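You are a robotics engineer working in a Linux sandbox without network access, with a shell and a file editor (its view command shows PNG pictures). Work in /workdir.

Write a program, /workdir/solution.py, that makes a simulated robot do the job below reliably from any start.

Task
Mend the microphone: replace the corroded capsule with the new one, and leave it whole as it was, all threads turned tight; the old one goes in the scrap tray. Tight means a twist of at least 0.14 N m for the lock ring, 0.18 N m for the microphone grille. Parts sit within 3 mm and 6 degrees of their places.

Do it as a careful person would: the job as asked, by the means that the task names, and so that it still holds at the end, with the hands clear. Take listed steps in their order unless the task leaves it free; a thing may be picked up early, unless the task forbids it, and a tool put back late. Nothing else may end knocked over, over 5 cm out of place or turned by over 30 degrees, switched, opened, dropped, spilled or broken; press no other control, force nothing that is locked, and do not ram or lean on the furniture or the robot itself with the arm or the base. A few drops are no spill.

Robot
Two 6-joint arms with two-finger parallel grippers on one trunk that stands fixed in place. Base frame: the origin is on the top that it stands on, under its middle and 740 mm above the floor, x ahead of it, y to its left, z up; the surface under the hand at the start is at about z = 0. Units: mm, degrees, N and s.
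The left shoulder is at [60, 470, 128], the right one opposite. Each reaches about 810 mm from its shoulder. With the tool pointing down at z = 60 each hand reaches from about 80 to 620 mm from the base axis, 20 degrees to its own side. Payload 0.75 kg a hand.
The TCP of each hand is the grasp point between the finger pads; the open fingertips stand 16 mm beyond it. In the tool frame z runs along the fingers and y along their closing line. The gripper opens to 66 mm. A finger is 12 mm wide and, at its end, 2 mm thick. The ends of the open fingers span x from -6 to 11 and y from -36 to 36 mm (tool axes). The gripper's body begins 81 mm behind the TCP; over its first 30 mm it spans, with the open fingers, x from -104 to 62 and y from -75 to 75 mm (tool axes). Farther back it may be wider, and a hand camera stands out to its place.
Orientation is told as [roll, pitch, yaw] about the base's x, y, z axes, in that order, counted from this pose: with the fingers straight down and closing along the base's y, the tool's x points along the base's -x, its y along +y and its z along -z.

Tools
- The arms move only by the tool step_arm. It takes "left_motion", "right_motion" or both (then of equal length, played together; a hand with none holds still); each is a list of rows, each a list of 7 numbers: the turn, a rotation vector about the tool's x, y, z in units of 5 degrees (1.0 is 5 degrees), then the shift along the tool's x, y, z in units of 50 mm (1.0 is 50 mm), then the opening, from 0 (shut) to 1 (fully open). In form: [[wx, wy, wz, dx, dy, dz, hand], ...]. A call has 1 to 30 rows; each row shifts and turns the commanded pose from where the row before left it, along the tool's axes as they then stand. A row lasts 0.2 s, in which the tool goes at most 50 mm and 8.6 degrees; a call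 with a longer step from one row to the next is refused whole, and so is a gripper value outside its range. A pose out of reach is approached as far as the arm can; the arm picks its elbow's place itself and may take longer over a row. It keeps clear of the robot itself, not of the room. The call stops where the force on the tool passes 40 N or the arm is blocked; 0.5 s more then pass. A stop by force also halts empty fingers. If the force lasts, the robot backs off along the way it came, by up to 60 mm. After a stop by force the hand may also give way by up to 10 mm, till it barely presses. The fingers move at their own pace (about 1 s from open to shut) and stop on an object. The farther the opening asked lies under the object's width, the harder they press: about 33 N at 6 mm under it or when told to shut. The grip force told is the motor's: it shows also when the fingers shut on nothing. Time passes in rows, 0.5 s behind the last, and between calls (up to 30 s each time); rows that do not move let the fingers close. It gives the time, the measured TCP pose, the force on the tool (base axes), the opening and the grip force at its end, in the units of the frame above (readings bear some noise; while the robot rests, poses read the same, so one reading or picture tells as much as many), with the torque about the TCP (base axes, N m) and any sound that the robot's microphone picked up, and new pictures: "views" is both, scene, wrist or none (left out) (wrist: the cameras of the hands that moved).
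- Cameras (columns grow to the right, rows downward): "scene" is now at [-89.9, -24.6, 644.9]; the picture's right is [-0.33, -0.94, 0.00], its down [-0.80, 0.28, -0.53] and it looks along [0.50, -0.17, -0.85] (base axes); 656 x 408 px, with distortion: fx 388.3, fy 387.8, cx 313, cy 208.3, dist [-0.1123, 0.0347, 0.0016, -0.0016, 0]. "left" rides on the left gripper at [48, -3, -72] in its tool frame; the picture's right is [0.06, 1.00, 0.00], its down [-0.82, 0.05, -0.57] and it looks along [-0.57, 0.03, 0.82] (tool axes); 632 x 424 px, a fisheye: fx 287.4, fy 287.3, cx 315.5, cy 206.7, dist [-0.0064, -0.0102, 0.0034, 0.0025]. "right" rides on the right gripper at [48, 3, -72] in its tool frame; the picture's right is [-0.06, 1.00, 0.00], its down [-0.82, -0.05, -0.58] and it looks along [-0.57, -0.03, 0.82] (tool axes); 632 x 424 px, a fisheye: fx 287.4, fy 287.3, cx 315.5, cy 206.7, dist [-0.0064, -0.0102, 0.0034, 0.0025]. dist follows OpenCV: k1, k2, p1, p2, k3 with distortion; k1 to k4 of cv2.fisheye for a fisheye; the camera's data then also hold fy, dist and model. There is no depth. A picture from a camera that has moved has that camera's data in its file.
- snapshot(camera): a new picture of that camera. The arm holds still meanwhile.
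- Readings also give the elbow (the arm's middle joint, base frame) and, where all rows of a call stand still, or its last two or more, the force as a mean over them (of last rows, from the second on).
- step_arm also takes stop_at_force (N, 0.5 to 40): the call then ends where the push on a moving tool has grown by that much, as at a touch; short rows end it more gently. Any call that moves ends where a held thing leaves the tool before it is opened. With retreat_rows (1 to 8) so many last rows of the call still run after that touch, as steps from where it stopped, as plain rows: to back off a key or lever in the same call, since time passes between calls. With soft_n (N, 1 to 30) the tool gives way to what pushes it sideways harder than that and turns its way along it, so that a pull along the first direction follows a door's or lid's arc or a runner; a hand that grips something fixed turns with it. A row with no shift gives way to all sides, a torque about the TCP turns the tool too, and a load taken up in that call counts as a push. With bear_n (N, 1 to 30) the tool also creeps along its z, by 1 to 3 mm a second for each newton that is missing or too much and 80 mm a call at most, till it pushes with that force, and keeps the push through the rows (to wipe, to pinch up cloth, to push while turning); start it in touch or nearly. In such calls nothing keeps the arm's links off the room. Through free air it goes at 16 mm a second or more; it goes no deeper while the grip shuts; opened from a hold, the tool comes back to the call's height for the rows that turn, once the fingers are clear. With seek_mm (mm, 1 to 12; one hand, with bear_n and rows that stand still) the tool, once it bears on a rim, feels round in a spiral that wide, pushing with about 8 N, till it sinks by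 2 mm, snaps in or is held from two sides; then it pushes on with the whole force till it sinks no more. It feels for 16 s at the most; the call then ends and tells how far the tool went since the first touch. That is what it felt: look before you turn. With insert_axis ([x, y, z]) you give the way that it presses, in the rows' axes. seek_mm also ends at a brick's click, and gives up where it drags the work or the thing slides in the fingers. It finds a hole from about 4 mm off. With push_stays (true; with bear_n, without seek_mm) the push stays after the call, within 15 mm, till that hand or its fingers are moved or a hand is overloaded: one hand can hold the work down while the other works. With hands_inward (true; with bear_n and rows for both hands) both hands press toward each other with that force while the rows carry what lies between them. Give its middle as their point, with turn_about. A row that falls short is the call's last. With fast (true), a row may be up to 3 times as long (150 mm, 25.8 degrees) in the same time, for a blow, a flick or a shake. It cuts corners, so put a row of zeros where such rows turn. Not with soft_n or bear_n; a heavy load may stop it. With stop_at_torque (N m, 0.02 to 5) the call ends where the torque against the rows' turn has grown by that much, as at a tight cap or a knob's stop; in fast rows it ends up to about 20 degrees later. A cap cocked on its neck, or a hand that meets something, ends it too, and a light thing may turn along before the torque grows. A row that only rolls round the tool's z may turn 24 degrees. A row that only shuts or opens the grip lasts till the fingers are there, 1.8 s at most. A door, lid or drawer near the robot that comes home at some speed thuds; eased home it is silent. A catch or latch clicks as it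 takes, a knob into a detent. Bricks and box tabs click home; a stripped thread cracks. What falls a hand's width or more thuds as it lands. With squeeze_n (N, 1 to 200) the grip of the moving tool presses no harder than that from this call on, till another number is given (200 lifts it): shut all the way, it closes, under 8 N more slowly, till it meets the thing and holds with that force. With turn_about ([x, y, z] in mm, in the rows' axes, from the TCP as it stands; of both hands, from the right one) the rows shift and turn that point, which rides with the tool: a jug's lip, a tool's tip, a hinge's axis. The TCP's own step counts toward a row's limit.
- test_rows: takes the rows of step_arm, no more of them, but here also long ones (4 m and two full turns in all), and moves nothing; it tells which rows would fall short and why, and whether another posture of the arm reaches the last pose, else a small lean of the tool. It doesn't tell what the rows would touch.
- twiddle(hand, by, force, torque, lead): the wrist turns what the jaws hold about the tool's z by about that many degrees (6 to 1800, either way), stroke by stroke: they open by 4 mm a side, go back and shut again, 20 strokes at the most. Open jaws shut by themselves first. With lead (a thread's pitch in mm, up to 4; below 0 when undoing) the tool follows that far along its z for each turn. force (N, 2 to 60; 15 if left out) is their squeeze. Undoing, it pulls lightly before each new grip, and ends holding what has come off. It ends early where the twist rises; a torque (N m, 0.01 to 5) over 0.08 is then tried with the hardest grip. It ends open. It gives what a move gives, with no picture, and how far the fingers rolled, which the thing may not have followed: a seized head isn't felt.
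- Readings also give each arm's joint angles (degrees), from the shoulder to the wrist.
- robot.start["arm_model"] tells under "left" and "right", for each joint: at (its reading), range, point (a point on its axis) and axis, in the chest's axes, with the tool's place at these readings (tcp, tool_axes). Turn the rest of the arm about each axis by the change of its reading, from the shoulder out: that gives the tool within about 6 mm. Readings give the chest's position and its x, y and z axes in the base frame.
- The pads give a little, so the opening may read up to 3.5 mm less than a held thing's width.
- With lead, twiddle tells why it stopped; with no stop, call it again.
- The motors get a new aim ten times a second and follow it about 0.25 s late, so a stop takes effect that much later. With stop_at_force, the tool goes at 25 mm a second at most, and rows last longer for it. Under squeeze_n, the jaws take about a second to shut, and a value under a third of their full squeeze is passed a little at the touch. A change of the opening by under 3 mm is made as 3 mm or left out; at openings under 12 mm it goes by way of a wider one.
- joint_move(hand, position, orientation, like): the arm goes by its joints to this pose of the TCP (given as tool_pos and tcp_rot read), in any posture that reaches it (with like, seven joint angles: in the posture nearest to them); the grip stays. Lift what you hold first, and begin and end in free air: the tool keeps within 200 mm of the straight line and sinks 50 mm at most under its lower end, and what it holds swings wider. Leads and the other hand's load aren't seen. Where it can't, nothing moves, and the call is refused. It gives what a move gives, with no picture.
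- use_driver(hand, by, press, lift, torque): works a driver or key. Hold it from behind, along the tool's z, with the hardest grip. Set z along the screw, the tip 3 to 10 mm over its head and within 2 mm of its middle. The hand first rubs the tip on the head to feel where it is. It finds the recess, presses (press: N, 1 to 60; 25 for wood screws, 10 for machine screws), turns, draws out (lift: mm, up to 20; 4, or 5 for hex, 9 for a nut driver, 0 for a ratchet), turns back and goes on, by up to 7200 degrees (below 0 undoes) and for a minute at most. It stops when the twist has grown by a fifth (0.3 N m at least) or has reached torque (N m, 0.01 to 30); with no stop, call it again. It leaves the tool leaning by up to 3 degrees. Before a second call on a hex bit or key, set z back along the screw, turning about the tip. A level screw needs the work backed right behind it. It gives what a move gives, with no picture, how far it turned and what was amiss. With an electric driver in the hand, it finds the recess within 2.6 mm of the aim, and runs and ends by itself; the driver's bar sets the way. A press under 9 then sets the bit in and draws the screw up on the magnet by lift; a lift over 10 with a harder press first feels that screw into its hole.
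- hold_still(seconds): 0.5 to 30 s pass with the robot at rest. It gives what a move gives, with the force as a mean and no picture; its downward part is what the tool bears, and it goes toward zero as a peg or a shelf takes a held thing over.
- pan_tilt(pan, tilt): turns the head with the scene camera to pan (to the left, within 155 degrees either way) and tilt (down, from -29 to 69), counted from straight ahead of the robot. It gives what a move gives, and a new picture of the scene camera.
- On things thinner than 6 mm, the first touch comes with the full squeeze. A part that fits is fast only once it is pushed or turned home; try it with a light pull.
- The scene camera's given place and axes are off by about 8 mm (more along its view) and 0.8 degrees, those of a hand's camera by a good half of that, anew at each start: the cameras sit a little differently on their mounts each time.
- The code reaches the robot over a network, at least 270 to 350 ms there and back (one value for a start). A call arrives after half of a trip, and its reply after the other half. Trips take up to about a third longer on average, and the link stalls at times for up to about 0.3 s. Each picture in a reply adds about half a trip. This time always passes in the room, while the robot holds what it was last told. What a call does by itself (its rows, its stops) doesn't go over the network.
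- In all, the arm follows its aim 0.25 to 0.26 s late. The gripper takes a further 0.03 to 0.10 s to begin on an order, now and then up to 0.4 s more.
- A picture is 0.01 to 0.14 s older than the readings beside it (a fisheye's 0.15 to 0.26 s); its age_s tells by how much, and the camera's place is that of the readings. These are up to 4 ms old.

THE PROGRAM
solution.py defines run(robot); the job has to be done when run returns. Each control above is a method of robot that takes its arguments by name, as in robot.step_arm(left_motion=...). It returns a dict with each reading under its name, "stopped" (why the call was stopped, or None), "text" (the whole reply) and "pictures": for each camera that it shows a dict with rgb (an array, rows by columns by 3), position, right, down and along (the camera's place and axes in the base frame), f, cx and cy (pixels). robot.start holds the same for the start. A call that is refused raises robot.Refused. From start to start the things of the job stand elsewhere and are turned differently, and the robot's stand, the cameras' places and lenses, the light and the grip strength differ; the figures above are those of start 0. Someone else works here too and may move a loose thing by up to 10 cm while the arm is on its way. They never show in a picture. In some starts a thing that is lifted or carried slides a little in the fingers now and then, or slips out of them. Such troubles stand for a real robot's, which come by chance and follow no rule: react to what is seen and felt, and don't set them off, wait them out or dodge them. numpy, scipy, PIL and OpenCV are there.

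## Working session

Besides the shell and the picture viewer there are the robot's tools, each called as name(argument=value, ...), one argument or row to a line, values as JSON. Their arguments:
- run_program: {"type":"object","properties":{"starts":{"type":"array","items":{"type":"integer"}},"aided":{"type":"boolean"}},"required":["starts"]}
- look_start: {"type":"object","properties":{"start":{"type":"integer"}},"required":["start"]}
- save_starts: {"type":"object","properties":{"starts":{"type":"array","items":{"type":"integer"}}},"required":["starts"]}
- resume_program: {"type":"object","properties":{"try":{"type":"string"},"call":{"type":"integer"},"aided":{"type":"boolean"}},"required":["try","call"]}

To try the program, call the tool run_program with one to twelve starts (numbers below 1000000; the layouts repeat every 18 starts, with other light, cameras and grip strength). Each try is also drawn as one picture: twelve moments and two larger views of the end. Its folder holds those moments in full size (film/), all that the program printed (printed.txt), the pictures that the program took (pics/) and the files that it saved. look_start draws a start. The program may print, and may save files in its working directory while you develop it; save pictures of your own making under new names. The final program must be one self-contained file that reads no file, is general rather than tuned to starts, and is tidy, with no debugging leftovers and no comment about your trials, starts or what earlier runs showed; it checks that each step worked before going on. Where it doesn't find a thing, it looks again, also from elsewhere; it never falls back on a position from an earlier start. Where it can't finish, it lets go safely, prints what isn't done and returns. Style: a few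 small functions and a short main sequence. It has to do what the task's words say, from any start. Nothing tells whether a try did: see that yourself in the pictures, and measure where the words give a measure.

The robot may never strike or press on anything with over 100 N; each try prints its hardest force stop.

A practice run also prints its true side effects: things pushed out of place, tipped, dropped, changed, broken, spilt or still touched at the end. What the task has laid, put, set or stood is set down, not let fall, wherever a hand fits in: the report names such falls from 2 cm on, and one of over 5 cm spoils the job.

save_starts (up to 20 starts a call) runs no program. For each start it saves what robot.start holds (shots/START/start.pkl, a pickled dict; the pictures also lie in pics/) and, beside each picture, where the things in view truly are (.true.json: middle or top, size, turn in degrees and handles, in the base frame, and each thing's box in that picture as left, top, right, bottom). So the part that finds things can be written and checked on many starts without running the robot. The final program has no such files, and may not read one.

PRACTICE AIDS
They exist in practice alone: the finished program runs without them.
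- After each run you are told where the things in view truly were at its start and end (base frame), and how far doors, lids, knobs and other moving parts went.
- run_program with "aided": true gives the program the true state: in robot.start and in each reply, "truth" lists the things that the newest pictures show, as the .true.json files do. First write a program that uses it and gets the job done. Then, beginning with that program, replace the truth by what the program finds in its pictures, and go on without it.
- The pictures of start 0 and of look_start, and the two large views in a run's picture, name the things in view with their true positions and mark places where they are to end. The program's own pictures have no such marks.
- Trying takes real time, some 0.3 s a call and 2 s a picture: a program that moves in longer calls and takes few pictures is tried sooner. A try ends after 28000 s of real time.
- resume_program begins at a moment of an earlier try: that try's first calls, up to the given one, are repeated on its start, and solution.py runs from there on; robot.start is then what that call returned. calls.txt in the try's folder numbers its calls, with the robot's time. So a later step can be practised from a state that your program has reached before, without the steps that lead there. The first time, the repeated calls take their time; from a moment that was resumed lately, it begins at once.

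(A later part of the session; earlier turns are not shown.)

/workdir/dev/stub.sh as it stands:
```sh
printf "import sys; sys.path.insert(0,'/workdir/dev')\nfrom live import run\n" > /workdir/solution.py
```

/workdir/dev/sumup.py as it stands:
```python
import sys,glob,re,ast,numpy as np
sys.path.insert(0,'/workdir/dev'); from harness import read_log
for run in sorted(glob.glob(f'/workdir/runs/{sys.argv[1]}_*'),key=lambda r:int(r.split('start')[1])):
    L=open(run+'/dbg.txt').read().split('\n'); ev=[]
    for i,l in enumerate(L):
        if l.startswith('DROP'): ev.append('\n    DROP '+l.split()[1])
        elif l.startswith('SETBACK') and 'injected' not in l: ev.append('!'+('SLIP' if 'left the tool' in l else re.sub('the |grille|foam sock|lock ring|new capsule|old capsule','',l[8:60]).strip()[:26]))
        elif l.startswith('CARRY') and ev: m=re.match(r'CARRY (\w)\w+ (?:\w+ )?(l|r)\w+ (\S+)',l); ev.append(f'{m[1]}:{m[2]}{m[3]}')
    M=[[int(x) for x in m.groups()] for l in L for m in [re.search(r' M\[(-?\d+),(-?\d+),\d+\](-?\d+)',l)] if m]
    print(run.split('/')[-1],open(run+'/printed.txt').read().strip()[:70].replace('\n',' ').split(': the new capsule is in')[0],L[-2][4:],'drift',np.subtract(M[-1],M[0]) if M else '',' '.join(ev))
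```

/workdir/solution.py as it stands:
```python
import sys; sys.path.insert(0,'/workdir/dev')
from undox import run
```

run_program(
  starts=[3001,3006],
  aided=true,
)

```text
start 3001: the program ran to its end; ended at 1072 s after 626 calls; force stops 0; side effects: none; picture: runs/058_start3001/film.png
truly, at the start (base frame, mm): desk microphone middle [183.0, -13.0, 60.0], turned -50.0 degrees; new capsule middle [77.0, 159.0, 18.0], turned -49.0 degrees; microphone grille middle [183.0, -13.0, 134.0], turned -50.0 degrees; scrap tray top [182.0, -187.0, 4.0], turned -89.0 degrees; microphone board middle [232.0, 211.0, 11.0], turned -94.0 degrees; blue plug middle [399.0, 296.0, 15.0], turned 49.0 degrees; scrap tray middle [182.0, -187.0, 15.0], turned -89.0 degrees; microphone leaflet middle [546.0, -25.0, 133.0], turned -90.0 degrees; blue plug middle [437.0, 296.0, 15.0], turned 42.0 degrees; red plug middle [471.0, 296.0, 15.0], turned 42.0 degrees; red plug middle [509.0, 296.0, 15.0], turned 76.0 degrees; orange plug middle [543.0, 296.0, 15.0], turned 54.0 degrees; blue patch lead middle [418.0, 393.0, 11.0]; short lead board middle [490.0, 360.0, 5.0], turned -90.0 degrees; orange plug middle [581.0, 296.0, 15.0], turned 153.0 degrees; red patch lead middle [490.0, 392.0, 11.0]
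truly, at the end (base frame, mm): desk microphone middle [183.0, -13.0, 60.0], turned -50.0 degrees; new capsule middle [77.0, 159.0, 18.0], turned -49.0 degrees; foam sock middle [301.0, -237.0, 15.0], turned -63.0 degrees; lock ring middle [246.0, -302.0, 7.0], turned -73.0 degrees; microphone grille middle [298.0, -106.0, 34.0], turned 33.0 degrees; corroded capsule middle [183.0, -14.0, 127.0], turned -48.0 degrees; scrap tray top [182.0, -187.0, 4.0], turned -89.0 degrees; scrap tray middle [182.0, -187.0, 15.0], turned -89.0 degrees; teal t-shirt middle [472.0, -352.0, 44.0], its own corners (two of the hem, then the upper outer ends) [[378.0, -360.0, 4.0], [482.0, -334.0, 2.0], [391.0, -481.0, 12.0], [403.0, -293.0, 1.0]], the middle of its top edge [582.0, -384.0, 4.0], 12% lying open; microphone board middle [232.0, 211.0, 11.0], turned -94.0 degrees; blue plug middle [399.0, 296.0, 15.0], turned 49.0 degrees; blue patch lead middle [418.0, 393.0, 11.0]; blue plug middle [437.0, 296.0, 15.0], turned 42.0 degrees; red plug middle [471.0, 296.0, 15.0], turned 42.0 degrees; red patch lead middle [490.0, 392.0, 11.0]; short lead board middle [490.0, 360.0, 5.0], turned -90.0 degrees
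undo grille [-0.2, -0.31, -0.3, -0.24, -0.25, -0.13, -0.13, -0.09, -0.15, -0.3, -0.28, -0.38, -0.33, -0.37]
undo lock ring [-0.29, -0.29, -0.28, -0.26, -0.28, -0.27, -0.23, -0.23, -0.21, -0.21, -0.17, -0.16, -0.14, -0.11]
The lock ring takes a twist of 0.36 N m.
Setback: the foam sock isn't where it was
The grille takes a twist of 0.40 N m.
undo grille [-0.2, -0.31, -0.34, -0.36, -0.33, -0.35, -0.27, -0.29, -0.26, -0.24, -0.22, -0.21, -0.2, -0.17]
undo lock ring [-0.19, -0.29, -0.29, -0.25, -0.25, -0.25, -0.22, -0.21, -0.2, -0.2, -0.19, -0.16, -0.14, -0.13]

start 3006: the program ran to its end; ended at 925 s after 567 calls; force stops 0; side effects: none; picture: runs/058_start3006/film.png
truly, at the start (base frame, mm): desk microphone middle [275.0, -6.0, 60.0], turned -74.0 degrees; new capsule middle [91.0, 113.0, 18.0], turned -179.0 degrees; microphone grille middle [275.0, -6.0, 134.0], turned -74.0 degrees; scrap tray top [227.0, -196.0, 4.0], turned -104.0 degrees; scrap tray middle [227.0, -196.0, 15.0], turned -104.0 degrees; microphone leaflet middle [497.0, -13.0, 133.0], turned -95.0 degrees; microphone board middle [235.0, 220.0, 11.0], turned -90.0 degrees; teal t-shirt middle [472.0, -352.0, 44.0], its own corners (two of the hem, then the upper outer ends) [[378.0, -360.0, 4.0], [482.0, -334.0, 2.0], [391.0, -481.0, 12.0], [403.0, -293.0, 1.0]], the middle of its top edge [582.0, -384.0, 4.0], 12% lying open; blue plug middle [399.0, 296.0, 15.0], turned 49.0 degrees; blue plug middle [437.0, 296.0, 15.0], turned 42.0 degrees; red plug middle [471.0, 296.0, 15.0], turned 42.0 degrees; red plug middle [509.0, 296.0, 15.0], turned 76.0 degrees; orange plug middle [543.0, 296.0, 15.0], turned 54.0 degrees; blue patch lead middle [418.0, 393.0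, 11.0]; short lead board middle [490.0, 360.0, 5.0], turned -90.0 degrees
truly, at the end (base frame, mm): desk microphone middle [271.0, -7.0, 60.0], turned -70.0 degrees; new capsule middle [91.0, 113.0, 18.0], turned -179.0 degrees; foam sock middle [95.0, -167.0, 15.0], turned -74.0 degrees; lock ring middle [301.0, -300.0, 7.0], turned -136.0 degrees; microphone grille middle [146.0, -83.0, 34.0], turned 44.0 degrees; corroded capsule middle [271.0, -7.0, 127.0], turned -68.0 degrees; scrap tray top [227.0, -196.0, 4.0], turned -104.0 degrees; scrap tray middle [227.0, -196.0, 15.0], turned -104.0 degrees; teal t-shirt middle [472.0, -352.0, 44.0], its own corners (two of the hem, then the upper outer ends) [[378.0, -360.0, 4.0], [482.0, -334.0, 2.0], [391.0, -481.0, 12.0], [403.0, -293.0, 1.0]], the middle of its top edge [582.0, -384.0, 4.0], 12% lying open; microphone board middle [235.0, 220.0, 11.0], turned -90.0 degrees; blue plug middle [399.0, 296.0, 15.0], turned 49.0 degrees; blue patch lead middle [418.0, 393.0, 11.0]; blue plug middle [437.0, 296.0, 15.0], turned 42.0 degrees; microphone leaflet middle [497.0, -13.0, 133.0], turned -95.0 degrees; red plug middle [471.0, 296.0, 15.0], turned 42.0 degrees; red patch lead middle [490.0, 392.0, 11.0]
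undo grille [-0.26, -0.33, -0.37, -0.33, -0.37, -0.27, -0.23, -0.31, -0.23, -0.03, -0.11, -0.2, -0.1, -0.14]
undo lock ring [0.02, 0.01, 0.01, -0.03, -0.02, -0.05, -0.04, -0.13, -0.25, -0.26, -0.26, -0.24, -0.31, -0.28]
The lock ring takes a twist of 0.39 N m.
The grille takes a twist of 0.50 N m.
undo grille [-0.22, -0.3, -0.42, -0.38, -0.33, -0.34, -0.36, -0.29, -0.25, -0.25, -0.24, -0.19, -0.21, -0.18]
undo lock ring [-0.22, -0.26, -0.26, -0.24, -0.22, -0.26, -0.25, -0.26, -0.22, -0.17, -0.22, -0.2, -0.18, -0.16]
```

```bash
cd /workdir; sh dev/stub.sh
```

```text
(no output)
```

run_program(
  starts=[3012,3013,3014,3015,3016,3017,3018,3019,3020,3021,3022,3023],
  aided=true,
)

```text
start 3012: the program ran to its end; ended at 838 s after 474 calls; force stops 0; side effects: none; picture: runs/059_start3012/film.png
truly, at the start (base frame, mm): desk microphone middle [300.0, -15.0, 60.0], turned -76.0 degrees; new capsule middle [109.0, 209.0, 12.0], turned 49.0 degrees; microphone grille middle [300.0, -15.0, 134.0], turned -76.0 degrees; scrap tray top [190.0, -184.0, 4.0], turned -91.0 degrees; scrap tray middle [190.0, -184.0, 15.0], turned -91.0 degrees; microphone board middle [262.0, 203.0, 11.0], turned -97.0 degrees; teal t-shirt middle [522.0, -352.0, 44.0], its own corners (two of the hem, then the upper outer ends) [[428.0, -360.0, 4.0], [532.0, -334.0, 2.0], [441.0, -481.0, 12.0], [453.0, -293.0, 1.0]], the middle of its top edge [632.0, -384.0, 4.0], 12% lying open; microphone leaflet middle [582.0, -2.0, 133.0], turned -85.0 degrees; blue plug middle [449.0, 296.0, 15.0], turned 49.0 degrees; blue plug middle [487.0, 296.0, 15.0], turned 42.0 degrees; red plug middle [521.0, 296.0, 15.0], turned 42.0 degrees
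truly, at the end (base frame, mm): desk microphone middle [300.0, -15.0, 60.0], turned -76.0 degrees; microphone grille middle [300.0, -15.0, 134.0], turned -7.0 degrees; corroded capsule middle [192.0, -176.0, 22.0], turned -75.0 degrees; scrap tray top [190.0, -184.0, 4.0], turned -91.0 degrees; microphone board middle [262.0, 203.0, 11.0], turned -97.0 degrees; scrap tray middle [190.0, -184.0, 15.0], turned -91.0 degrees; blue plug middle [449.0, 296.0, 15.0], turned 49.0 degrees; blue patch lead middle [468.0, 393.0, 11.0]; blue plug middle [487.0, 296.0, 15.0], turned 42.0 degrees; teal t-shirt middle [522.0, -352.0, 44.0], its own corners (two of the hem, then the upper outer ends) [[428.0, -360.0, 4.0], [532.0, -334.0, 2.0], [441.0, -481.0, 12.0], [453.0, -293.0, 1.0]], the middle of its top edge [632.0, -384.0, 4.0], 12% lying open; red plug middle [521.0, 296.0, 15.0], turned 42.0 degrees; red patch lead middle [540.0, 392.0, 11.0]; short lead board middle [540.0, 360.0, 5.0], turned -90.0 degrees; red plug middle [559.0, 296.0, 15.0], turned 76.0 degrees; orange plug middle [593.0, 296.0, 15.0], turned 54.0 degrees
The lock ring takes a twist of 0.43 N m.
The grille takes a twist of 0.36 N m.
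Done: the new capsule is in, both threads are tight and the old capsule is in the scrap tray.

start 3013: the program ran to its end; ended at 763 s after 417 calls; force stops 0; side effects: none; picture: runs/059_start3013/film.png
truly, at the start (base frame, mm): desk microphone middle [174.0, 61.0, 60.0], turned -115.0 degrees; new capsule middle [155.0, 221.0, 18.0], turned 115.0 degrees; microphone grille middle [174.0, 61.0, 134.0], turned -115.0 degrees; scrap tray top [197.0, -134.0, 4.0], turned -78.0 degrees; scrap tray middle [197.0, -134.0, 15.0], turned -78.0 degrees; microphone board middle [285.0, 270.0, 11.0], turned -90.0 degrees; microphone leaflet middle [569.0, 13.0, 133.0], turned -91.0 degrees; blue plug middle [449.0, 346.0, 15.0], turned 49.0 degrees; blue plug middle [487.0, 346.0, 15.0], turned 42.0 degrees; red plug middle [521.0, 346.0, 15.0], turned 42.0 degrees; blue patch lead middle [468.0, 443.0, 11.0]; teal t-shirt middle [522.0, -303.0, 44.0], its own corners (two of the hem, then the upper outer ends) [[428.0, -310.0, 4.0], [532.0, -284.0, 2.0], [441.0, -431.0, 12.0], [453.0, -243.0, 1.0]], the middle of its top edge [632.0, -334.0, 4.0], 12% lying open; red plug middle [559.0, 346.0, 15.0], turned 76.0 degrees; short lead board middle [540.0, 410.0, 5.0], turned -90.0 degrees
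truly, at the end (base frame, mm): desk microphone middle [175.0, 61.0, 60.0], turned -115.0 degrees; microphone grille middle [175.0, 61.0, 134.0], turned -53.0 degrees; corroded capsule middle [198.0, -133.0, 22.0], turned -124.0 degrees; scrap tray top [197.0, -134.0, 4.0], turned -78.0 degrees; microphone board middle [285.0, 270.0, 11.0], turned -90.0 degrees; scrap tray middle [197.0, -134.0, 15.0], turned -78.0 degrees; blue plug middle [449.0, 346.0, 15.0], turned 49.0 degrees; blue plug middle [487.0, 346.0, 15.0], turned 42.0 degrees; blue patch lead middle [468.0, 443.0, 11.0]; teal t-shirt middle [522.0, -303.0, 44.0], its own corners (two of the hem, then the upper outer ends) [[428.0, -310.0, 4.0], [532.0, -284.0, 2.0], [441.0, -431.0, 12.0], [453.0, -243.0, 1.0]], the middle of its top edge [632.0, -334.0, 4.0], 12% lying open; red plug middle [521.0, 346.0, 15.0], turned 42.0 degrees; short lead board middle [540.0, 410.0, 5.0], turned -90.0 degrees; red plug middle [559.0, 346.0, 15.0], turned 76.0 degrees; red patch lead middle [540.0, 442.0, 11.0]; orange plug middle [593.0, 346.0, 15.0], turned 54.0 degrees
The lock ring takes a twist of 0.43 N m.
The grille takes a twist of 0.36 N m.
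Done: the new capsule is in, both threads are tight and the old capsule is in the scrap tray.

start 3014: the program ran to its end; ended at 994 s after 527 calls; force stops 0; side effects: none; picture: runs/059_start3014/film.png
truly, at the start (base frame, mm): desk microphone middle [288.0, -8.0, 60.0], turned -115.0 degrees; new capsule middle [132.0, 38.0, 18.0], turned -101.0 degrees; microphone grille middle [288.0, -8.0, 134.0], turned -115.0 degrees; scrap tray top [270.0, -186.0, 4.0], turned -76.0 degrees; scrap tray middle [270.0, -186.0, 15.0], turned -76.0 degrees; microphone leaflet middle [532.0, -31.0, 133.0], turned -96.0 degrees; microphone board middle [277.0, 235.0, 11.0], turned -83.0 degrees; teal t-shirt middle [522.0, -352.0, 44.0], its own corners (two of the hem, then the upper outer ends) [[428.0, -360.0, 4.0], [532.0, -334.0, 2.0], [441.0, -481.0, 12.0], [453.0, -293.0, 1.0]], the middle of its top edge [632.0, -384.0, 4.0], 12% lying open; blue plug middle [449.0, 296.0, 15.0], turned 49.0 degrees; blue plug middle [487.0, 296.0, 15.0], turned 42.0 degrees; red plug middle [521.0, 296.0, 15.0], turned 42.0 degrees
truly, at the end (base frame, mm): desk microphone middle [292.0, -13.0, 60.0], turned -121.0 degrees; microphone grille middle [292.0, -13.0, 134.0], turned -63.0 degrees; corroded capsule middle [268.0, -185.0, 22.0], turned -123.0 degrees; scrap tray top [270.0, -186.0, 4.0], turned -76.0 degrees; microphone board middle [277.0, 235.0, 11.0], turned -83.0 degrees; scrap tray middle [270.0, -186.0, 15.0], turned -76.0 degrees; blue plug middle [449.0, 296.0, 15.0], turned 49.0 degrees; blue patch lead middle [468.0, 393.0, 11.0]; blue plug middle [487.0, 296.0, 15.0], turned 42.0 degrees; teal t-shirt middle [522.0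, -352.0, 44.0], its own corners (two of the hem, then the upper outer ends) [[428.0, -360.0, 4.0], [532.0, -334.0, 2.0], [441.0, -481.0, 12.0], [453.0, -293.0, 1.0]], the middle of its top edge [632.0, -384.0, 4.0], 12% lying open; red plug middle [521.0, 296.0, 15.0], turned 42.0 degrees; red patch lead middle [540.0, 392.0, 11.0]; short lead board middle [540.0, 360.0, 5.0], turned -90.0 degrees; red plug middle [559.0, 296.0, 15.0], turned 76.0 degrees; orange plug middle [593.0, 296.0, 15.0], turned 54.0 degrees
Setback: the old capsule isn't on the microphone
The lock ring takes a twist of 0.55 N m.
The grille takes a twist of 0.43 N m.
Done: the new capsule is in, both threads are tight and the old capsule is in the scrap tray.

start 3015: the program ran to its end; ended at 1473 s after 810 calls; force stops 0; side effects: none; picture: runs/059_start3015/film.png
truly, at the start (base frame, mm): desk microphone middle [152.0, -82.0, 60.0], turned -86.0 degrees; new capsule middle [117.0, 33.0, 18.0], turned -14.0 degrees; microphone grille middle [152.0, -82.0, 134.0], turned -86.0 degrees; scrap tray top [141.0, -234.0, 4.0], turned -97.0 degrees; teal t-shirt middle [472.0, -402.0, 44.0], its own corners (two of the hem, then the upper outer ends) [[378.0, -410.0, 4.0], [482.0, -384.0, 2.0], [391.0, -531.0, 12.0], [403.0, -343.0, 1.0]], the middle of its top edge [582.0, -434.0, 4.0], 12% lying open; blue patch lead middle [418.0, 343.0, 11.0]; red patch lead middle [490.0, 342.0, 11.0]; short lead board middle [490.0, 310.0, 5.0], turned -90.0 degrees; orange patch lead middle [562.0, 343.0, 11.0]; blue plug middle [399.0, 246.0, 15.0], turned 49.0 degrees; blue plug middle [437.0, 246.0, 15.0], turned 42.0 degrees; scrap tray middle [141.0, -234.0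, 15.0], turned -97.0 degrees; red plug middle [471.0, 246.0, 15.0], turned 42.0 degrees; red plug middle [509.0, 246.0, 15.0], turned 76.0 degrees; orange plug middle [543.0, 246.0, 15.0], turned 54.0 degrees; orange plug middle [581.0, 246.0, 15.0], turned 153.0 degrees
truly, at the end (base frame, mm): desk microphone middle [153.0, -82.0, 60.0], turned -86.0 degrees; microphone grille middle [153.0, -82.0, 134.0], turned -42.0 degrees; corroded capsule middle [145.0, -229.0, 22.0], turned -108.0 degrees; scrap tray top [141.0, -234.0, 4.0], turned -97.0 degrees; scrap tray middle [141.0, -234.0, 15.0], turned -97.0 degrees; microphone board middle [235.0, 170.0, 11.0], turned -90.0 degrees; blue plug middle [399.0, 246.0, 15.0], turned 49.0 degrees; blue patch lead middle [418.0, 343.0, 11.0]; blue plug middle [437.0, 246.0, 15.0], turned 42.0 degrees; teal t-shirt middle [472.0, -399.0, 38.0], its own corners (two of the hem, then the upper outer ends) [[377.0, -411.0, 4.0], [483.0, -383.0, 2.0], [393.0, -532.0, 12.0], [403.0, -343.0, 1.0]], the middle of its top edge [582.0, -434.0, 4.0], 12% lying open; red plug middle [471.0, 246.0, 15.0], turned 42.0 degrees; red patch lead middle [490.0, 342.0, 11.0]; short lead board middle [490.0, 310.0, 5.0], turned -90.0 degrees; red plug middle [509.0, 246.0, 15.0], turned 76.0 degrees; microphone leaflet middle [503.0, -80.0, 133.0], turned -86.0 degrees; orange plug middle [543.0, 246.0, 15.0], turned 54.0 degrees
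Setback: the new capsule doesn't go onto the microphone
Setback: the new capsule isn't where it was
Setback: a move was stopped: stopped in row 5 (right hand): the held thing left the tool; the commanded pose is now the measured one
Setback: the new capsule isn't where it was
Setback: a move was stopped: stopped in row 5 (right hand): the held thing left the tool; the commanded pose is now the measured one
Setback: a move was stopped: out of reach
Setback: a move was stopped: out of reach
Setback: a move was stopped: stopped in row 6 (right hand): the held thing left the tool; the commanded pose is now the measured one
The lock ring takes a twist of 0.47 N m.
The grille takes a twist of 0.47 N m.
Done: the new capsule is in, both threads are tight and the old capsule is in the scrap tray.

start 3016: the program ran to its end; ended at 847 s after 466 calls; force stops 0; side effects: none; picture: runs/059_start3016/film.png
truly, at the start (base frame, mm): desk microphone middle [311.0, 53.0, 60.0], turned -55.0 degrees; new capsule middle [113.0, 211.0, 18.0], turned -158.0 degrees; microphone grille middle [311.0, 53.0, 134.0], turned -55.0 degrees; scrap tray top [161.0, -126.0, 4.0], turned -86.0 degrees; blue plug middle [399.0, 346.0, 15.0], turned 49.0 degrees; microphone board middle [235.0, 270.0, 11.0], turned -90.0 degrees; blue plug middle [437.0, 346.0, 15.0], turned 42.0 degrees; scrap tray middle [161.0, -126.0, 15.0], turned -86.0 degrees; red plug middle [471.0, 346.0, 15.0], turned 42.0 degrees; microphone leaflet middle [534.0, 18.0, 133.0], turned -86.0 degrees; red plug middle [509.0, 346.0, 15.0], turned 76.0 degrees; blue patch lead middle [418.0, 443.0, 11.0]; orange plug middle [543.0, 346.0, 15.0], turned 54.0 degrees; short lead board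 middle [490.0, 410.0, 5.0], turned -90.0 degrees; red patch lead middle [490.0, 442.0, 11.0]; orange plug middle [581.0, 346.0, 15.0], turned 153.0 degrees
truly, at the end (base frame, mm): desk microphone middle [309.0, 53.0, 60.0], turned -57.0 degrees; microphone grille middle [309.0, 53.0, 134.0], turned -23.0 degrees; corroded capsule middle [155.0, -124.0, 22.0], turned -85.0 degrees; scrap tray top [161.0, -126.0, 4.0], turned -86.0 degrees; microphone board middle [235.0, 270.0, 11.0], turned -90.0 degrees; blue plug middle [399.0, 346.0, 15.0], turned 49.0 degrees; blue plug middle [437.0, 346.0, 15.0], turned 42.0 degrees; scrap tray middle [161.0, -126.0, 15.0], turned -86.0 degrees; teal t-shirt middle [472.0, -303.0, 44.0], its own corners (two of the hem, then the upper outer ends) [[378.0, -310.0, 4.0], [482.0, -284.0, 2.0], [391.0, -431.0, 12.0], [403.0, -243.0, 1.0]], the middle of its top edge [582.0, -334.0, 4.0], 12% lying open; blue patch lead middle [418.0, 443.0, 11.0]; red plug middle [471.0, 346.0, 15.0], turned 42.0 degrees; red plug middle [509.0, 346.0, 15.0], turned 76.0 degrees; short lead board middle [490.0, 410.0, 5.0], turned -90.0 degrees; red patch lead middle [490.0, 442.0, 11.0]; orange plug middle [543.0, 346.0, 15.0], turned 54.0 degrees; orange plug middle [581.0, 346.0, 15.0], turned 153.0 degrees
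Setback: the old capsule isn't on the microphone
The lock ring takes a twist of 0.55 N m.
The grille takes a twist of 0.48 N m.
Done: the new capsule is in, both threads are tight and the old capsule is in the scrap tray.

start 3017: the program ran to its end; ended at 787 s after 456 calls; force stops 0; side effects: none; picture: runs/059_start3017/film.png
truly, at the start (base frame, mm): desk microphone middle [209.0, 9.0, 60.0], turned -80.0 degrees; new capsule middle [195.0, 172.0, 29.0], turned -92.0 degrees; microphone grille middle [209.0, 9.0, 134.0], turned -80.0 degrees; scrap tray top [242.0, -187.0, 4.0], turned -87.0 degrees; scrap tray middle [242.0, -187.0, 15.0], turned -87.0 degrees; microphone board middle [257.0, 220.0, 11.0], turned -92.0 degrees; microphone leaflet middle [540.0, 3.0, 133.0], turned -91.0 degrees; blue plug middle [449.0, 296.0, 15.0], turned 49.0 degrees; blue plug middle [487.0, 296.0, 15.0], turned 42.0 degrees; red plug middle [521.0, 296.0, 15.0], turned 42.0 degrees; teal t-shirt middle [522.0, -352.0, 44.0], its own corners (two of the hem, then the upper outer ends) [[428.0, -360.0, 4.0], [532.0, -334.0, 2.0], [441.0, -481.0, 12.0], [453.0, -293.0, 1.0]], the middle of its top edge [632.0, -384.0, 4.0], 12% lying open; red plug middle [559.0, 296.0, 15.0], turned 76.0 degrees; blue patch lead middle [468.0, 393.0, 11.0]; orange plug middle [593.0, 296.0, 15.0], turned 54.0 degrees; short lead board middle [540.0, 360.0, 5.0], turned -90.0 degrees; red patch lead middle [540.0, 392.0, 11.0]
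truly, at the end (base frame, mm): desk microphone middle [210.0, 11.0, 60.0], turned -78.0 degrees; microphone grille middle [210.0, 11.0, 134.0], turned -43.0 degrees; corroded capsule middle [247.0, -182.0, 22.0], turned -87.0 degrees; scrap tray top [242.0, -187.0, 4.0], turned -87.0 degrees; microphone board middle [256.0, 222.0, 11.0], turned -92.0 degrees; scrap tray middle [242.0, -187.0, 15.0], turned -87.0 degrees; blue plug middle [449.0, 296.0, 15.0], turned 49.0 degrees; blue patch lead middle [468.0, 393.0, 11.0]; blue plug middle [487.0, 296.0, 15.0], turned 42.0 degrees; teal t-shirt middle [522.0, -352.0, 44.0], its own corners (two of the hem, then the upper outer ends) [[428.0, -360.0, 4.0], [532.0, -334.0, 2.0], [441.0, -481.0, 12.0], [453.0, -293.0, 1.0]], the middle of its top edge [632.0, -384.0, 4.0], 12% lying open; red plug middle [521.0, 296.0, 15.0], turned 42.0 degrees; red patch lead middle [540.0, 392.0, 11.0]; short lead board middle [540.0, 360.0, 5.0], turned -90.0 degrees; red plug middle [559.0, 296.0, 15.0], turned 76.0 degrees; orange plug middle [593.0, 296.0, 15.0], turned 54.0 degrees
The lock ring takes a twist of 0.39 N m.
The grille takes a twist of 0.55 N m.
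Done: the new capsule is in, both threads are tight and the old capsule is in the scrap tray.

start 3018: the program ran to its end; ended at 861 s after 487 calls; force stops 0; side effects: none; picture: runs/059_start3018/film.png
truly, at the start (base frame, mm): desk microphone middle [180.0, 2.0, 60.0], turned -73.0 degrees; new capsule middle [141.0, 154.0, 12.0], turned 63.0 degrees; microphone grille middle [180.0, 2.0, 134.0], turned -73.0 degrees; scrap tray top [266.0, -177.0, 4.0], turned -75.0 degrees; scrap tray middle [266.0, -177.0, 15.0], turned -75.0 degrees; microphone board middle [285.0, 220.0, 11.0], turned -90.0 degrees; microphone leaflet middle [552.0, 1.0, 133.0], turned -93.0 degrees; blue plug middle [449.0, 296.0, 15.0], turned 49.0 degrees; blue plug middle [487.0, 296.0, 15.0], turned 42.0 degrees; red plug middle [521.0, 296.0, 15.0], turned 42.0 degrees; teal t-shirt middle [522.0, -352.0, 44.0], its own corners (two of the hem, then the upper outer ends) [[428.0, -360.0, 4.0], [532.0, -334.0, 2.0], [441.0, -481.0, 12.0], [453.0, -293.0, 1.0]], the middle of its top edge [632.0, -384.0, 4.0], 12% lying open; red plug middle [559.0, 296.0, 15.0], turned 76.0 degrees; blue patch lead middle [468.0, 393.0, 11.0]; orange plug middle [593.0, 296.0, 15.0], turned 54.0 degrees; short lead board middle [540.0, 360.0, 5.0], turned -90.0 degrees; red patch lead middle [540.0, 392.0, 11.0]
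truly, at the end (base frame, mm): desk microphone middle [178.0, 2.0, 60.0], turned -75.0 degrees; microphone grille middle [178.0, 2.0, 134.0], turned -28.0 degrees; corroded capsule middle [269.0, -172.0, 22.0], turned -94.0 degrees; scrap tray top [266.0, -177.0, 4.0], turned -75.0 degrees; microphone board middle [285.0, 220.0, 11.0], turned -90.0 degrees; scrap tray middle [266.0, -177.0, 15.0], turned -75.0 degrees; blue plug middle [449.0, 296.0, 15.0], turned 49.0 degrees; blue patch lead middle [468.0, 393.0, 11.0]; blue plug middle [487.0, 296.0, 15.0], turned 42.0 degrees; teal t-shirt middle [522.0, -352.0, 44.0], its own corners (two of the hem, then the upper outer ends) [[428.0, -360.0, 4.0], [532.0, -334.0, 2.0], [441.0, -481.0, 12.0], [453.0, -293.0, 1.0]], the middle of its top edge [632.0, -384.0, 4.0], 12% lying open; red plug middle [521.0, 296.0, 15.0], turned 42.0 degrees; red patch lead middle [540.0, 392.0, 11.0]; short lead board middle [540.0, 360.0, 5.0], turned -90.0 degrees; red plug middle [559.0, 296.0, 15.0], turned 76.0 degrees; orange plug middle [593.0, 296.0, 15.0], turned 54.0 degrees
The lock ring takes a twist of 0.47 N m.
The grille takes a twist of 0.49 N m.
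Done: the new capsule is in, both threads are tight and the old capsule is in the scrap tray.

start 3019: the program ran to its end; ended at 742 s after 415 calls; force stops 0; side effects: none; picture: runs/059_start3019/film.png
truly, at the start (base frame, mm): desk microphone middle [183.0, -13.0, 60.0], turned -50.0 degrees; new capsule middle [77.0, 159.0, 18.0], turned -49.0 degrees; microphone grille middle [183.0, -13.0, 134.0], turned -50.0 degrees; scrap tray top [182.0, -187.0, 4.0], turned -89.0 degrees; scrap tray middle [182.0, -187.0, 15.0], turned -89.0 degrees; microphone leaflet middle [546.0, -25.0, 133.0], turned -90.0 degrees; microphone board middle [232.0, 211.0, 11.0], turned -94.0 degrees; teal t-shirt middle [472.0, -352.0, 44.0], its own corners (two of the hem, then the upper outer ends) [[378.0, -360.0, 4.0], [482.0, -334.0, 2.0], [391.0, -481.0, 12.0], [403.0, -293.0, 1.0]], the middle of its top edge [582.0, -384.0, 4.0], 12% lying open; blue plug middle [399.0, 296.0, 15.0], turned 49.0 degrees; blue plug middle [437.0, 296.0, 15.0], turned 42.0 degrees; red plug middle [471.0, 296.0, 15.0], turned 42.0 degrees; red plug middle [509.0, 296.0, 15.0], turned 76.0 degrees; blue patch lead middle [418.0, 393.0, 11.0]; orange plug middle [543.0, 296.0, 15.0], turned 54.0 degrees; short lead board middle [490.0, 360.0, 5.0], turned -90.0 degrees
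truly, at the end (base frame, mm): desk microphone middle [183.0, -13.0, 60.0], turned -50.0 degrees; microphone grille middle [183.0, -13.0, 134.0], turned -22.0 degrees; corroded capsule middle [184.0, -182.0, 22.0], turned -60.0 degrees; scrap tray top [182.0, -187.0, 4.0], turned -89.0 degrees; microphone board middle [232.0, 211.0, 11.0], turned -94.0 degrees; scrap tray middle [182.0, -187.0, 15.0], turned -89.0 degrees; blue plug middle [399.0, 296.0, 15.0], turned 49.0 degrees; blue patch lead middle [418.0, 393.0, 11.0]; blue plug middle [437.0, 296.0, 15.0], turned 42.0 degrees; teal t-shirt middle [472.0, -352.0, 44.0], its own corners (two of the hem, then the upper outer ends) [[378.0, -360.0, 4.0], [482.0, -334.0, 2.0], [391.0, -481.0, 12.0], [403.0, -293.0, 1.0]], the middle of its top edge [582.0, -384.0, 4.0], 12% lying open; red plug middle [471.0, 296.0, 15.0], turned 42.0 degrees; red patch lead middle [490.0, 392.0, 11.0]; short lead board middle [490.0, 360.0, 5.0], turned -90.0 degrees; red plug middle [509.0, 296.0, 15.0], turned 76.0 degrees; orange plug middle [543.0, 296.0, 15.0], turned 54.0 degrees; orange patch lead middle [562.0, 393.0, 11.0]
The lock ring takes a twist of 0.41 N m.
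The grille takes a twist of 0.43 N m.
Done: the new capsule is in, both threads are tight and the old capsule is in the scrap tray.

start 3020: the program ran to its end; ended at 836 s after 502 calls; force stops 0; side effects: none; picture: runs/059_start3020/film.png
truly, at the start (base frame, mm): desk microphone middle [188.0, -26.0, 60.0], turned -63.0 degrees; new capsule middle [225.0, 170.0, 29.0], turned -90.0 degrees; microphone grille middle [188.0, -26.0, 134.0], turned -63.0 degrees; scrap tray top [212.0, -186.0, 4.0], turned -94.0 degrees; scrap tray middle [212.0, -186.0, 15.0], turned -94.0 degrees; microphone board middle [285.0, 220.0, 11.0], turned -90.0 degrees; microphone leaflet middle [559.0, -6.0, 133.0], turned -85.0 degrees; teal t-shirt middle [522.0, -352.0, 44.0], its own corners (two of the hem, then the upper outer ends) [[428.0, -360.0, 4.0], [532.0, -334.0, 2.0], [441.0, -481.0, 12.0], [453.0, -293.0, 1.0]], the middle of its top edge [632.0, -384.0, 4.0], 12% lying open; blue plug middle [449.0, 296.0, 15.0], turned 49.0 degrees; blue plug middle [487.0, 296.0, 15.0], turned 42.0 degrees; red plug middle [521.0, 296.0, 15.0], turned 42.0 degrees; red plug middle [559.0, 296.0, 15.0], turned 76.0 degrees
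truly, at the end (base frame, mm): desk microphone middle [182.0, -28.0, 60.0], turned -55.0 degrees; microphone grille middle [182.0, -28.0, 134.0], turned -54.0 degrees; corroded capsule middle [219.0, -182.0, 22.0], turned -63.0 degrees; scrap tray top [212.0, -186.0, 4.0], turned -94.0 degrees; microphone board middle [284.0, 222.0, 11.0], turned -91.0 degrees; scrap tray middle [212.0, -186.0, 15.0], turned -94.0 degrees; blue plug middle [449.0, 296.0, 15.0], turned 49.0 degrees; blue patch lead middle [468.0, 393.0, 11.0]; blue plug middle [487.0, 296.0, 15.0], turned 42.0 degrees; teal t-shirt middle [522.0, -352.0, 44.0], its own corners (two of the hem, then the upper outer ends) [[428.0, -360.0, 4.0], [532.0, -334.0, 2.0], [441.0, -481.0, 12.0], [453.0, -293.0, 1.0]], the middle of its top edge [632.0, -384.0, 4.0], 12% lying open; red plug middle [521.0, 296.0, 15.0], turned 42.0 degrees; red patch lead middle [540.0, 392.0, 11.0]; short lead board middle [540.0, 360.0, 5.0], turned -90.0 degrees; red plug middle [559.0, 296.0, 15.0], turned 76.0 degrees; orange plug middle [593.0, 296.0, 15.0], turned 54.0 degrees
The lock ring takes a twist of 0.40 N m.
The grille takes a twist of 0.46 N m.
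Done: the new capsule is in, both threads are tight and the old capsule is in the scrap tray.

start 3021: the program ran to its end; ended at 779 s after 470 calls; force stops 0; side effects: none; picture: runs/059_start3021/film.png
truly, at the start (base frame, mm): desk microphone middle [197.0, -15.0, 60.0], turned -115.0 degrees; new capsule middle [159.0, 154.0, 18.0], turned 122.0 degrees; microphone grille middle [197.0, -15.0, 134.0], turned -115.0 degrees; scrap tray top [278.0, -184.0, 4.0], turned -95.0 degrees; scrap tray middle [278.0, -184.0, 15.0], turned -95.0 degrees; microphone board middle [285.0, 220.0, 11.0], turned -90.0 degrees; microphone leaflet middle [553.0, -11.0, 133.0], turned -88.0 degrees; blue plug middle [449.0, 296.0, 15.0], turned 49.0 degrees; blue plug middle [487.0, 296.0, 15.0], turned 42.0 degrees; red plug middle [521.0, 296.0, 15.0], turned 42.0 degrees; teal t-shirt middle [522.0, -352.0, 44.0], its own corners (two of the hem, then the upper outer ends) [[428.0, -360.0, 4.0], [532.0, -334.0, 2.0], [441.0, -481.0, 12.0], [453.0, -293.0, 1.0]], the middle of its top edge [632.0, -384.0, 4.0], 12% lying open; red plug middle [559.0, 296.0, 15.0], turned 76.0 degrees; blue patch lead middle [468.0, 393.0, 11.0]; orange plug middle [593.0, 296.0, 15.0], turned 54.0 degrees; short lead board middle [540.0, 360.0, 5.0], turned -90.0 degrees; red patch lead middle [540.0, 392.0, 11.0]
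truly, at the end (base frame, mm): desk microphone middle [197.0, -15.0, 60.0], turned -114.0 degrees; microphone grille middle [197.0, -15.0, 134.0], turned -68.0 degrees; corroded capsule middle [285.0, -180.0, 22.0], turned -132.0 degrees; scrap tray top [278.0, -184.0, 4.0], turned -95.0 degrees; microphone board middle [285.0, 220.0, 11.0], turned -90.0 degrees; scrap tray middle [278.0, -184.0, 15.0], turned -95.0 degrees; blue plug middle [449.0, 296.0, 15.0], turned 49.0 degrees; blue patch lead middle [468.0, 393.0, 11.0]; blue plug middle [487.0, 296.0, 15.0], turned 42.0 degrees; teal t-shirt middle [522.0, -352.0, 44.0], its own corners (two of the hem, then the upper outer ends) [[428.0, -360.0, 4.0], [532.0, -334.0, 2.0], [441.0, -481.0, 12.0], [453.0, -293.0, 1.0]], the middle of its top edge [632.0, -384.0, 4.0], 12% lying open; red plug middle [521.0, 296.0, 15.0], turned 42.0 degrees; red patch lead middle [540.0, 392.0, 11.0]; short lead board middle [540.0, 360.0, 5.0], turned -90.0 degrees; red plug middle [559.0, 296.0, 15.0], turned 76.0 degrees; orange plug middle [593.0, 296.0, 15.0], turned 54.0 degrees
The lock ring takes a twist of 0.50 N m.
The grille takes a twist of 0.46 N m.
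Done: the new capsule is in, both threads are tight and the old capsule is in the scrap tray.

start 3022: the program ran to its end; ended at 806 s after 482 calls; force stops 0; side effects: none; picture: runs/059_start3022/film.png
truly, at the start (base frame, mm): desk microphone middle [247.0, 35.0, 60.0], turned -56.0 degrees; new capsule middle [102.0, 155.0, 18.0], turned 80.0 degrees; microphone grille middle [247.0, 35.0, 134.0], turned -56.0 degrees; scrap tray top [228.0, -154.0, 4.0], turned -88.0 degrees; scrap tray middle [228.0, -154.0, 15.0], turned -88.0 degrees; microphone leaflet middle [473.0, 37.0, 133.0], turned -86.0 degrees; microphone board middle [235.0, 270.0, 11.0], turned -90.0 degrees; blue plug middle [399.0, 346.0, 15.0], turned 49.0 degrees; blue plug middle [437.0, 346.0, 15.0], turned 42.0 degrees; red plug middle [471.0, 346.0, 15.0], turned 42.0 degrees; red plug middle [509.0, 346.0, 15.0], turned 76.0 degrees; teal t-shirt middle [472.0, -302.0, 44.0], its own corners (two of the hem, then the upper outer ends) [[378.0, -310.0, 4.0], [482.0, -284.0, 2.0], [391.0, -431.0, 12.0], [403.0, -243.0, 1.0]], the middle of its top edge [582.0, -334.0, 4.0], 12% lying open; orange plug middle [543.0, 346.0, 15.0], turned 54.0 degrees; blue patch lead middle [418.0, 443.0, 11.0]; short lead board middle [490.0, 410.0, 5.0], turned -90.0 degrees; orange plug middle [581.0, 346.0, 15.0], turned 153.0 degrees
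truly, at the end (base frame, mm): desk microphone middle [246.0, 35.0, 60.0], turned -56.0 degrees; microphone grille middle [246.0, 35.0, 134.0], turned -2.0 degrees; corroded capsule middle [226.0, -150.0, 22.0], turned -64.0 degrees; scrap tray top [228.0, -154.0, 4.0], turned -88.0 degrees; microphone board middle [235.0, 270.0, 11.0], turned -90.0 degrees; blue plug middle [399.0, 346.0, 15.0], turned 49.0 degrees; scrap tray middle [228.0, -154.0, 15.0], turned -88.0 degrees; blue plug middle [437.0, 346.0, 15.0], turned 42.0 degrees; blue patch lead middle [418.0, 443.0, 11.0]; teal t-shirt middle [472.0, -302.0, 44.0], its own corners (two of the hem, then the upper outer ends) [[378.0, -310.0, 4.0], [482.0, -284.0, 2.0], [391.0, -431.0, 12.0], [403.0, -243.0, 1.0]], the middle of its top edge [582.0, -334.0, 4.0], 12% lying open; red plug middle [471.0, 346.0, 15.0], turned 42.0 degrees; red plug middle [509.0, 346.0, 15.0], turned 76.0 degrees; short lead board middle [490.0, 410.0, 5.0], turned -90.0 degrees; red patch lead middle [490.0, 442.0, 11.0]; orange plug middle [543.0, 346.0, 15.0], turned 54.0 degrees; microphone leaflet middle [473.0, 37.0, 133.0], turned -86.0 degrees
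The lock ring takes a twist of 0.40 N m.
The grille takes a twist of 0.47 N m.
Done: the new capsule is in, both threads are tight and the old capsule is in the scrap tray.

start 3023: the program ran to its end; ended at 769 s after 455 calls; force stops 0; side effects: none; picture: runs/059_start3023/film.png
truly, at the start (base frame, mm): desk microphone middle [198.0, -3.0, 60.0], turned -107.0 degrees; new capsule middle [176.0, 147.0, 27.0], turned 169.0 degrees; microphone grille middle [198.0, -3.0, 134.0], turned -107.0 degrees; scrap tray top [223.0, -185.0, 4.0], turned -90.0 degrees; scrap tray middle [223.0, -185.0, 15.0], turned -90.0 degrees; microphone board middle [280.0, 224.0, 11.0], turned -88.0 degrees; microphone leaflet middle [533.0, -8.0, 133.0], turned -91.0 degrees; blue plug middle [449.0, 296.0, 15.0], turned 49.0 degrees; blue plug middle [487.0, 296.0, 15.0], turned 42.0 degrees; red plug middle [521.0, 296.0, 15.0], turned 42.0 degrees; red plug middle [559.0, 296.0, 15.0], turned 76.0 degrees; blue patch lead middle [468.0, 393.0, 11.0]; orange plug middle [593.0, 296.0, 15.0], turned 54.0 degrees; short lead board middle [540.0, 360.0, 5.0], turned -90.0 degrees; teal t-shirt middle [522.0, -352.0, 44.0], its own corners (two of the hem, then the upper outer ends) [[428.0, -360.0, 4.0], [532.0, -334.0, 2.0], [441.0, -481.0, 12.0], [453.0, -293.0, 1.0]], the middle of its top edge [632.0, -384.0, 4.0], 12% lying open; red patch lead middle [540.0, 392.0, 11.0]
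truly, at the end (base frame, mm): desk microphone middle [198.0, -4.0, 60.0], turned -108.0 degrees; microphone grille middle [198.0, -4.0, 134.0], turned -75.0 degrees; corroded capsule middle [228.0, -180.0, 22.0], turned -121.0 degrees; scrap tray top [223.0, -185.0, 4.0], turned -90.0 degrees; microphone board middle [280.0, 224.0, 11.0], turned -88.0 degrees; scrap tray middle [223.0, -185.0, 15.0], turned -90.0 degrees; blue plug middle [449.0, 296.0, 15.0], turned 49.0 degrees; blue patch lead middle [468.0, 393.0, 11.0]; blue plug middle [487.0, 296.0, 15.0], turned 42.0 degrees; teal t-shirt middle [522.0, -352.0, 44.0], its own corners (two of the hem, then the upper outer ends) [[428.0, -360.0, 4.0], [532.0, -334.0, 2.0], [441.0, -481.0, 12.0], [453.0, -293.0, 1.0]], the middle of its top edge [632.0, -384.0, 4.0], 12% lying open; red plug middle [521.0, 296.0, 15.0], turned 42.0 degrees; red patch lead middle [540.0, 392.0, 11.0]; short lead board middle [540.0, 360.0, 5.0], turned -90.0 degrees; red plug middle [559.0, 296.0, 15.0], turned 76.0 degrees; orange plug middle [593.0, 296.0, 15.0], turned 54.0 degrees
The lock ring takes a twist of 0.39 N m.
The grille takes a twist of 0.38 N m.
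Done: the new capsule is in, both threads are tight and the old capsule is in the scrap tray.
```

```bash
cd /workdir; python dev/sumup.py 059
```

```text
059_start3012 The lock ring takes a twist of 0.43 N m. The grille takes a twist of 0 calls 474 sim 838.2 cpu 32 drift [0 0 0] 
059_start3013 The lock ring takes a twist of 0.43 N m. The grille takes a twist of 0 calls 417 sim 762.5 cpu 29 drift [1 0 0] 
059_start3014 Setback: the old capsule isn't on the microphone The lock ring takes a calls 527 sim 993.9 cpu 40 drift [ 4 -5 -6] !isn't on microphone o:r0 n:r0 l:r0 f:r-15 g:r0
059_start3015 Setback: the new capsule doesn't go onto the microphone Setback: the n calls 810 sim 1473.2 cpu 50 drift [1 0 0] !doesn't go onto microphone n:r0 !isn't where it was n:r-90 n:r45 !SLIP n:r90 n:r45 n:r0 !isn't where it was n:r90 !SLIP n:r-120 !a move was stopped: out of n:r-120 !a move was stopped: out of n:rend !SLIP n:r120 n:r45 n:r0 l:r0 f:r0 g:r0
059_start3016 Setback: the old capsule isn't on the microphone The lock ring takes a calls 466 sim 846.7 cpu 34 drift [-2  0 -2] !isn't on microphone o:l-30 n:l0 l:l0 f:l0 g:l0
059_start3017 The lock ring takes a twist of 0.39 N m. The grille takes a twist of 0 calls 456 sim 786.4 cpu 30 drift [1 2 2] 
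059_start3018 The lock ring takes a twist of 0.47 N m. The grille takes a twist of 0 calls 487 sim 860.4 cpu 34 drift [-2  0 -2] 
059_start3019 The lock ring takes a twist of 0.41 N m. The grille takes a twist of 0 calls 415 sim 741.7 cpu 29 drift [0 0 0] 
059_start3020 The lock ring takes a twist of 0.40 N m. The grille takes a twist of 0 calls 502 sim 835.9 cpu 30 drift [-6 -2  8] 
059_start3021 The lock ring takes a twist of 0.50 N m. The grille takes a twist of 0 calls 470 sim 778.8 cpu 32 drift [0 0 1] 
059_start3022 The lock ring takes a twist of 0.40 N m. The grille takes a twist of 0 calls 482 sim 806.0 cpu 28 drift [-1  0  0] 
059_start3023 The lock ring takes a twist of 0.39 N m. The grille takes a twist of 0 calls 455 sim 769.0 cpu 30 drift [ 0 -1 -1] 
```

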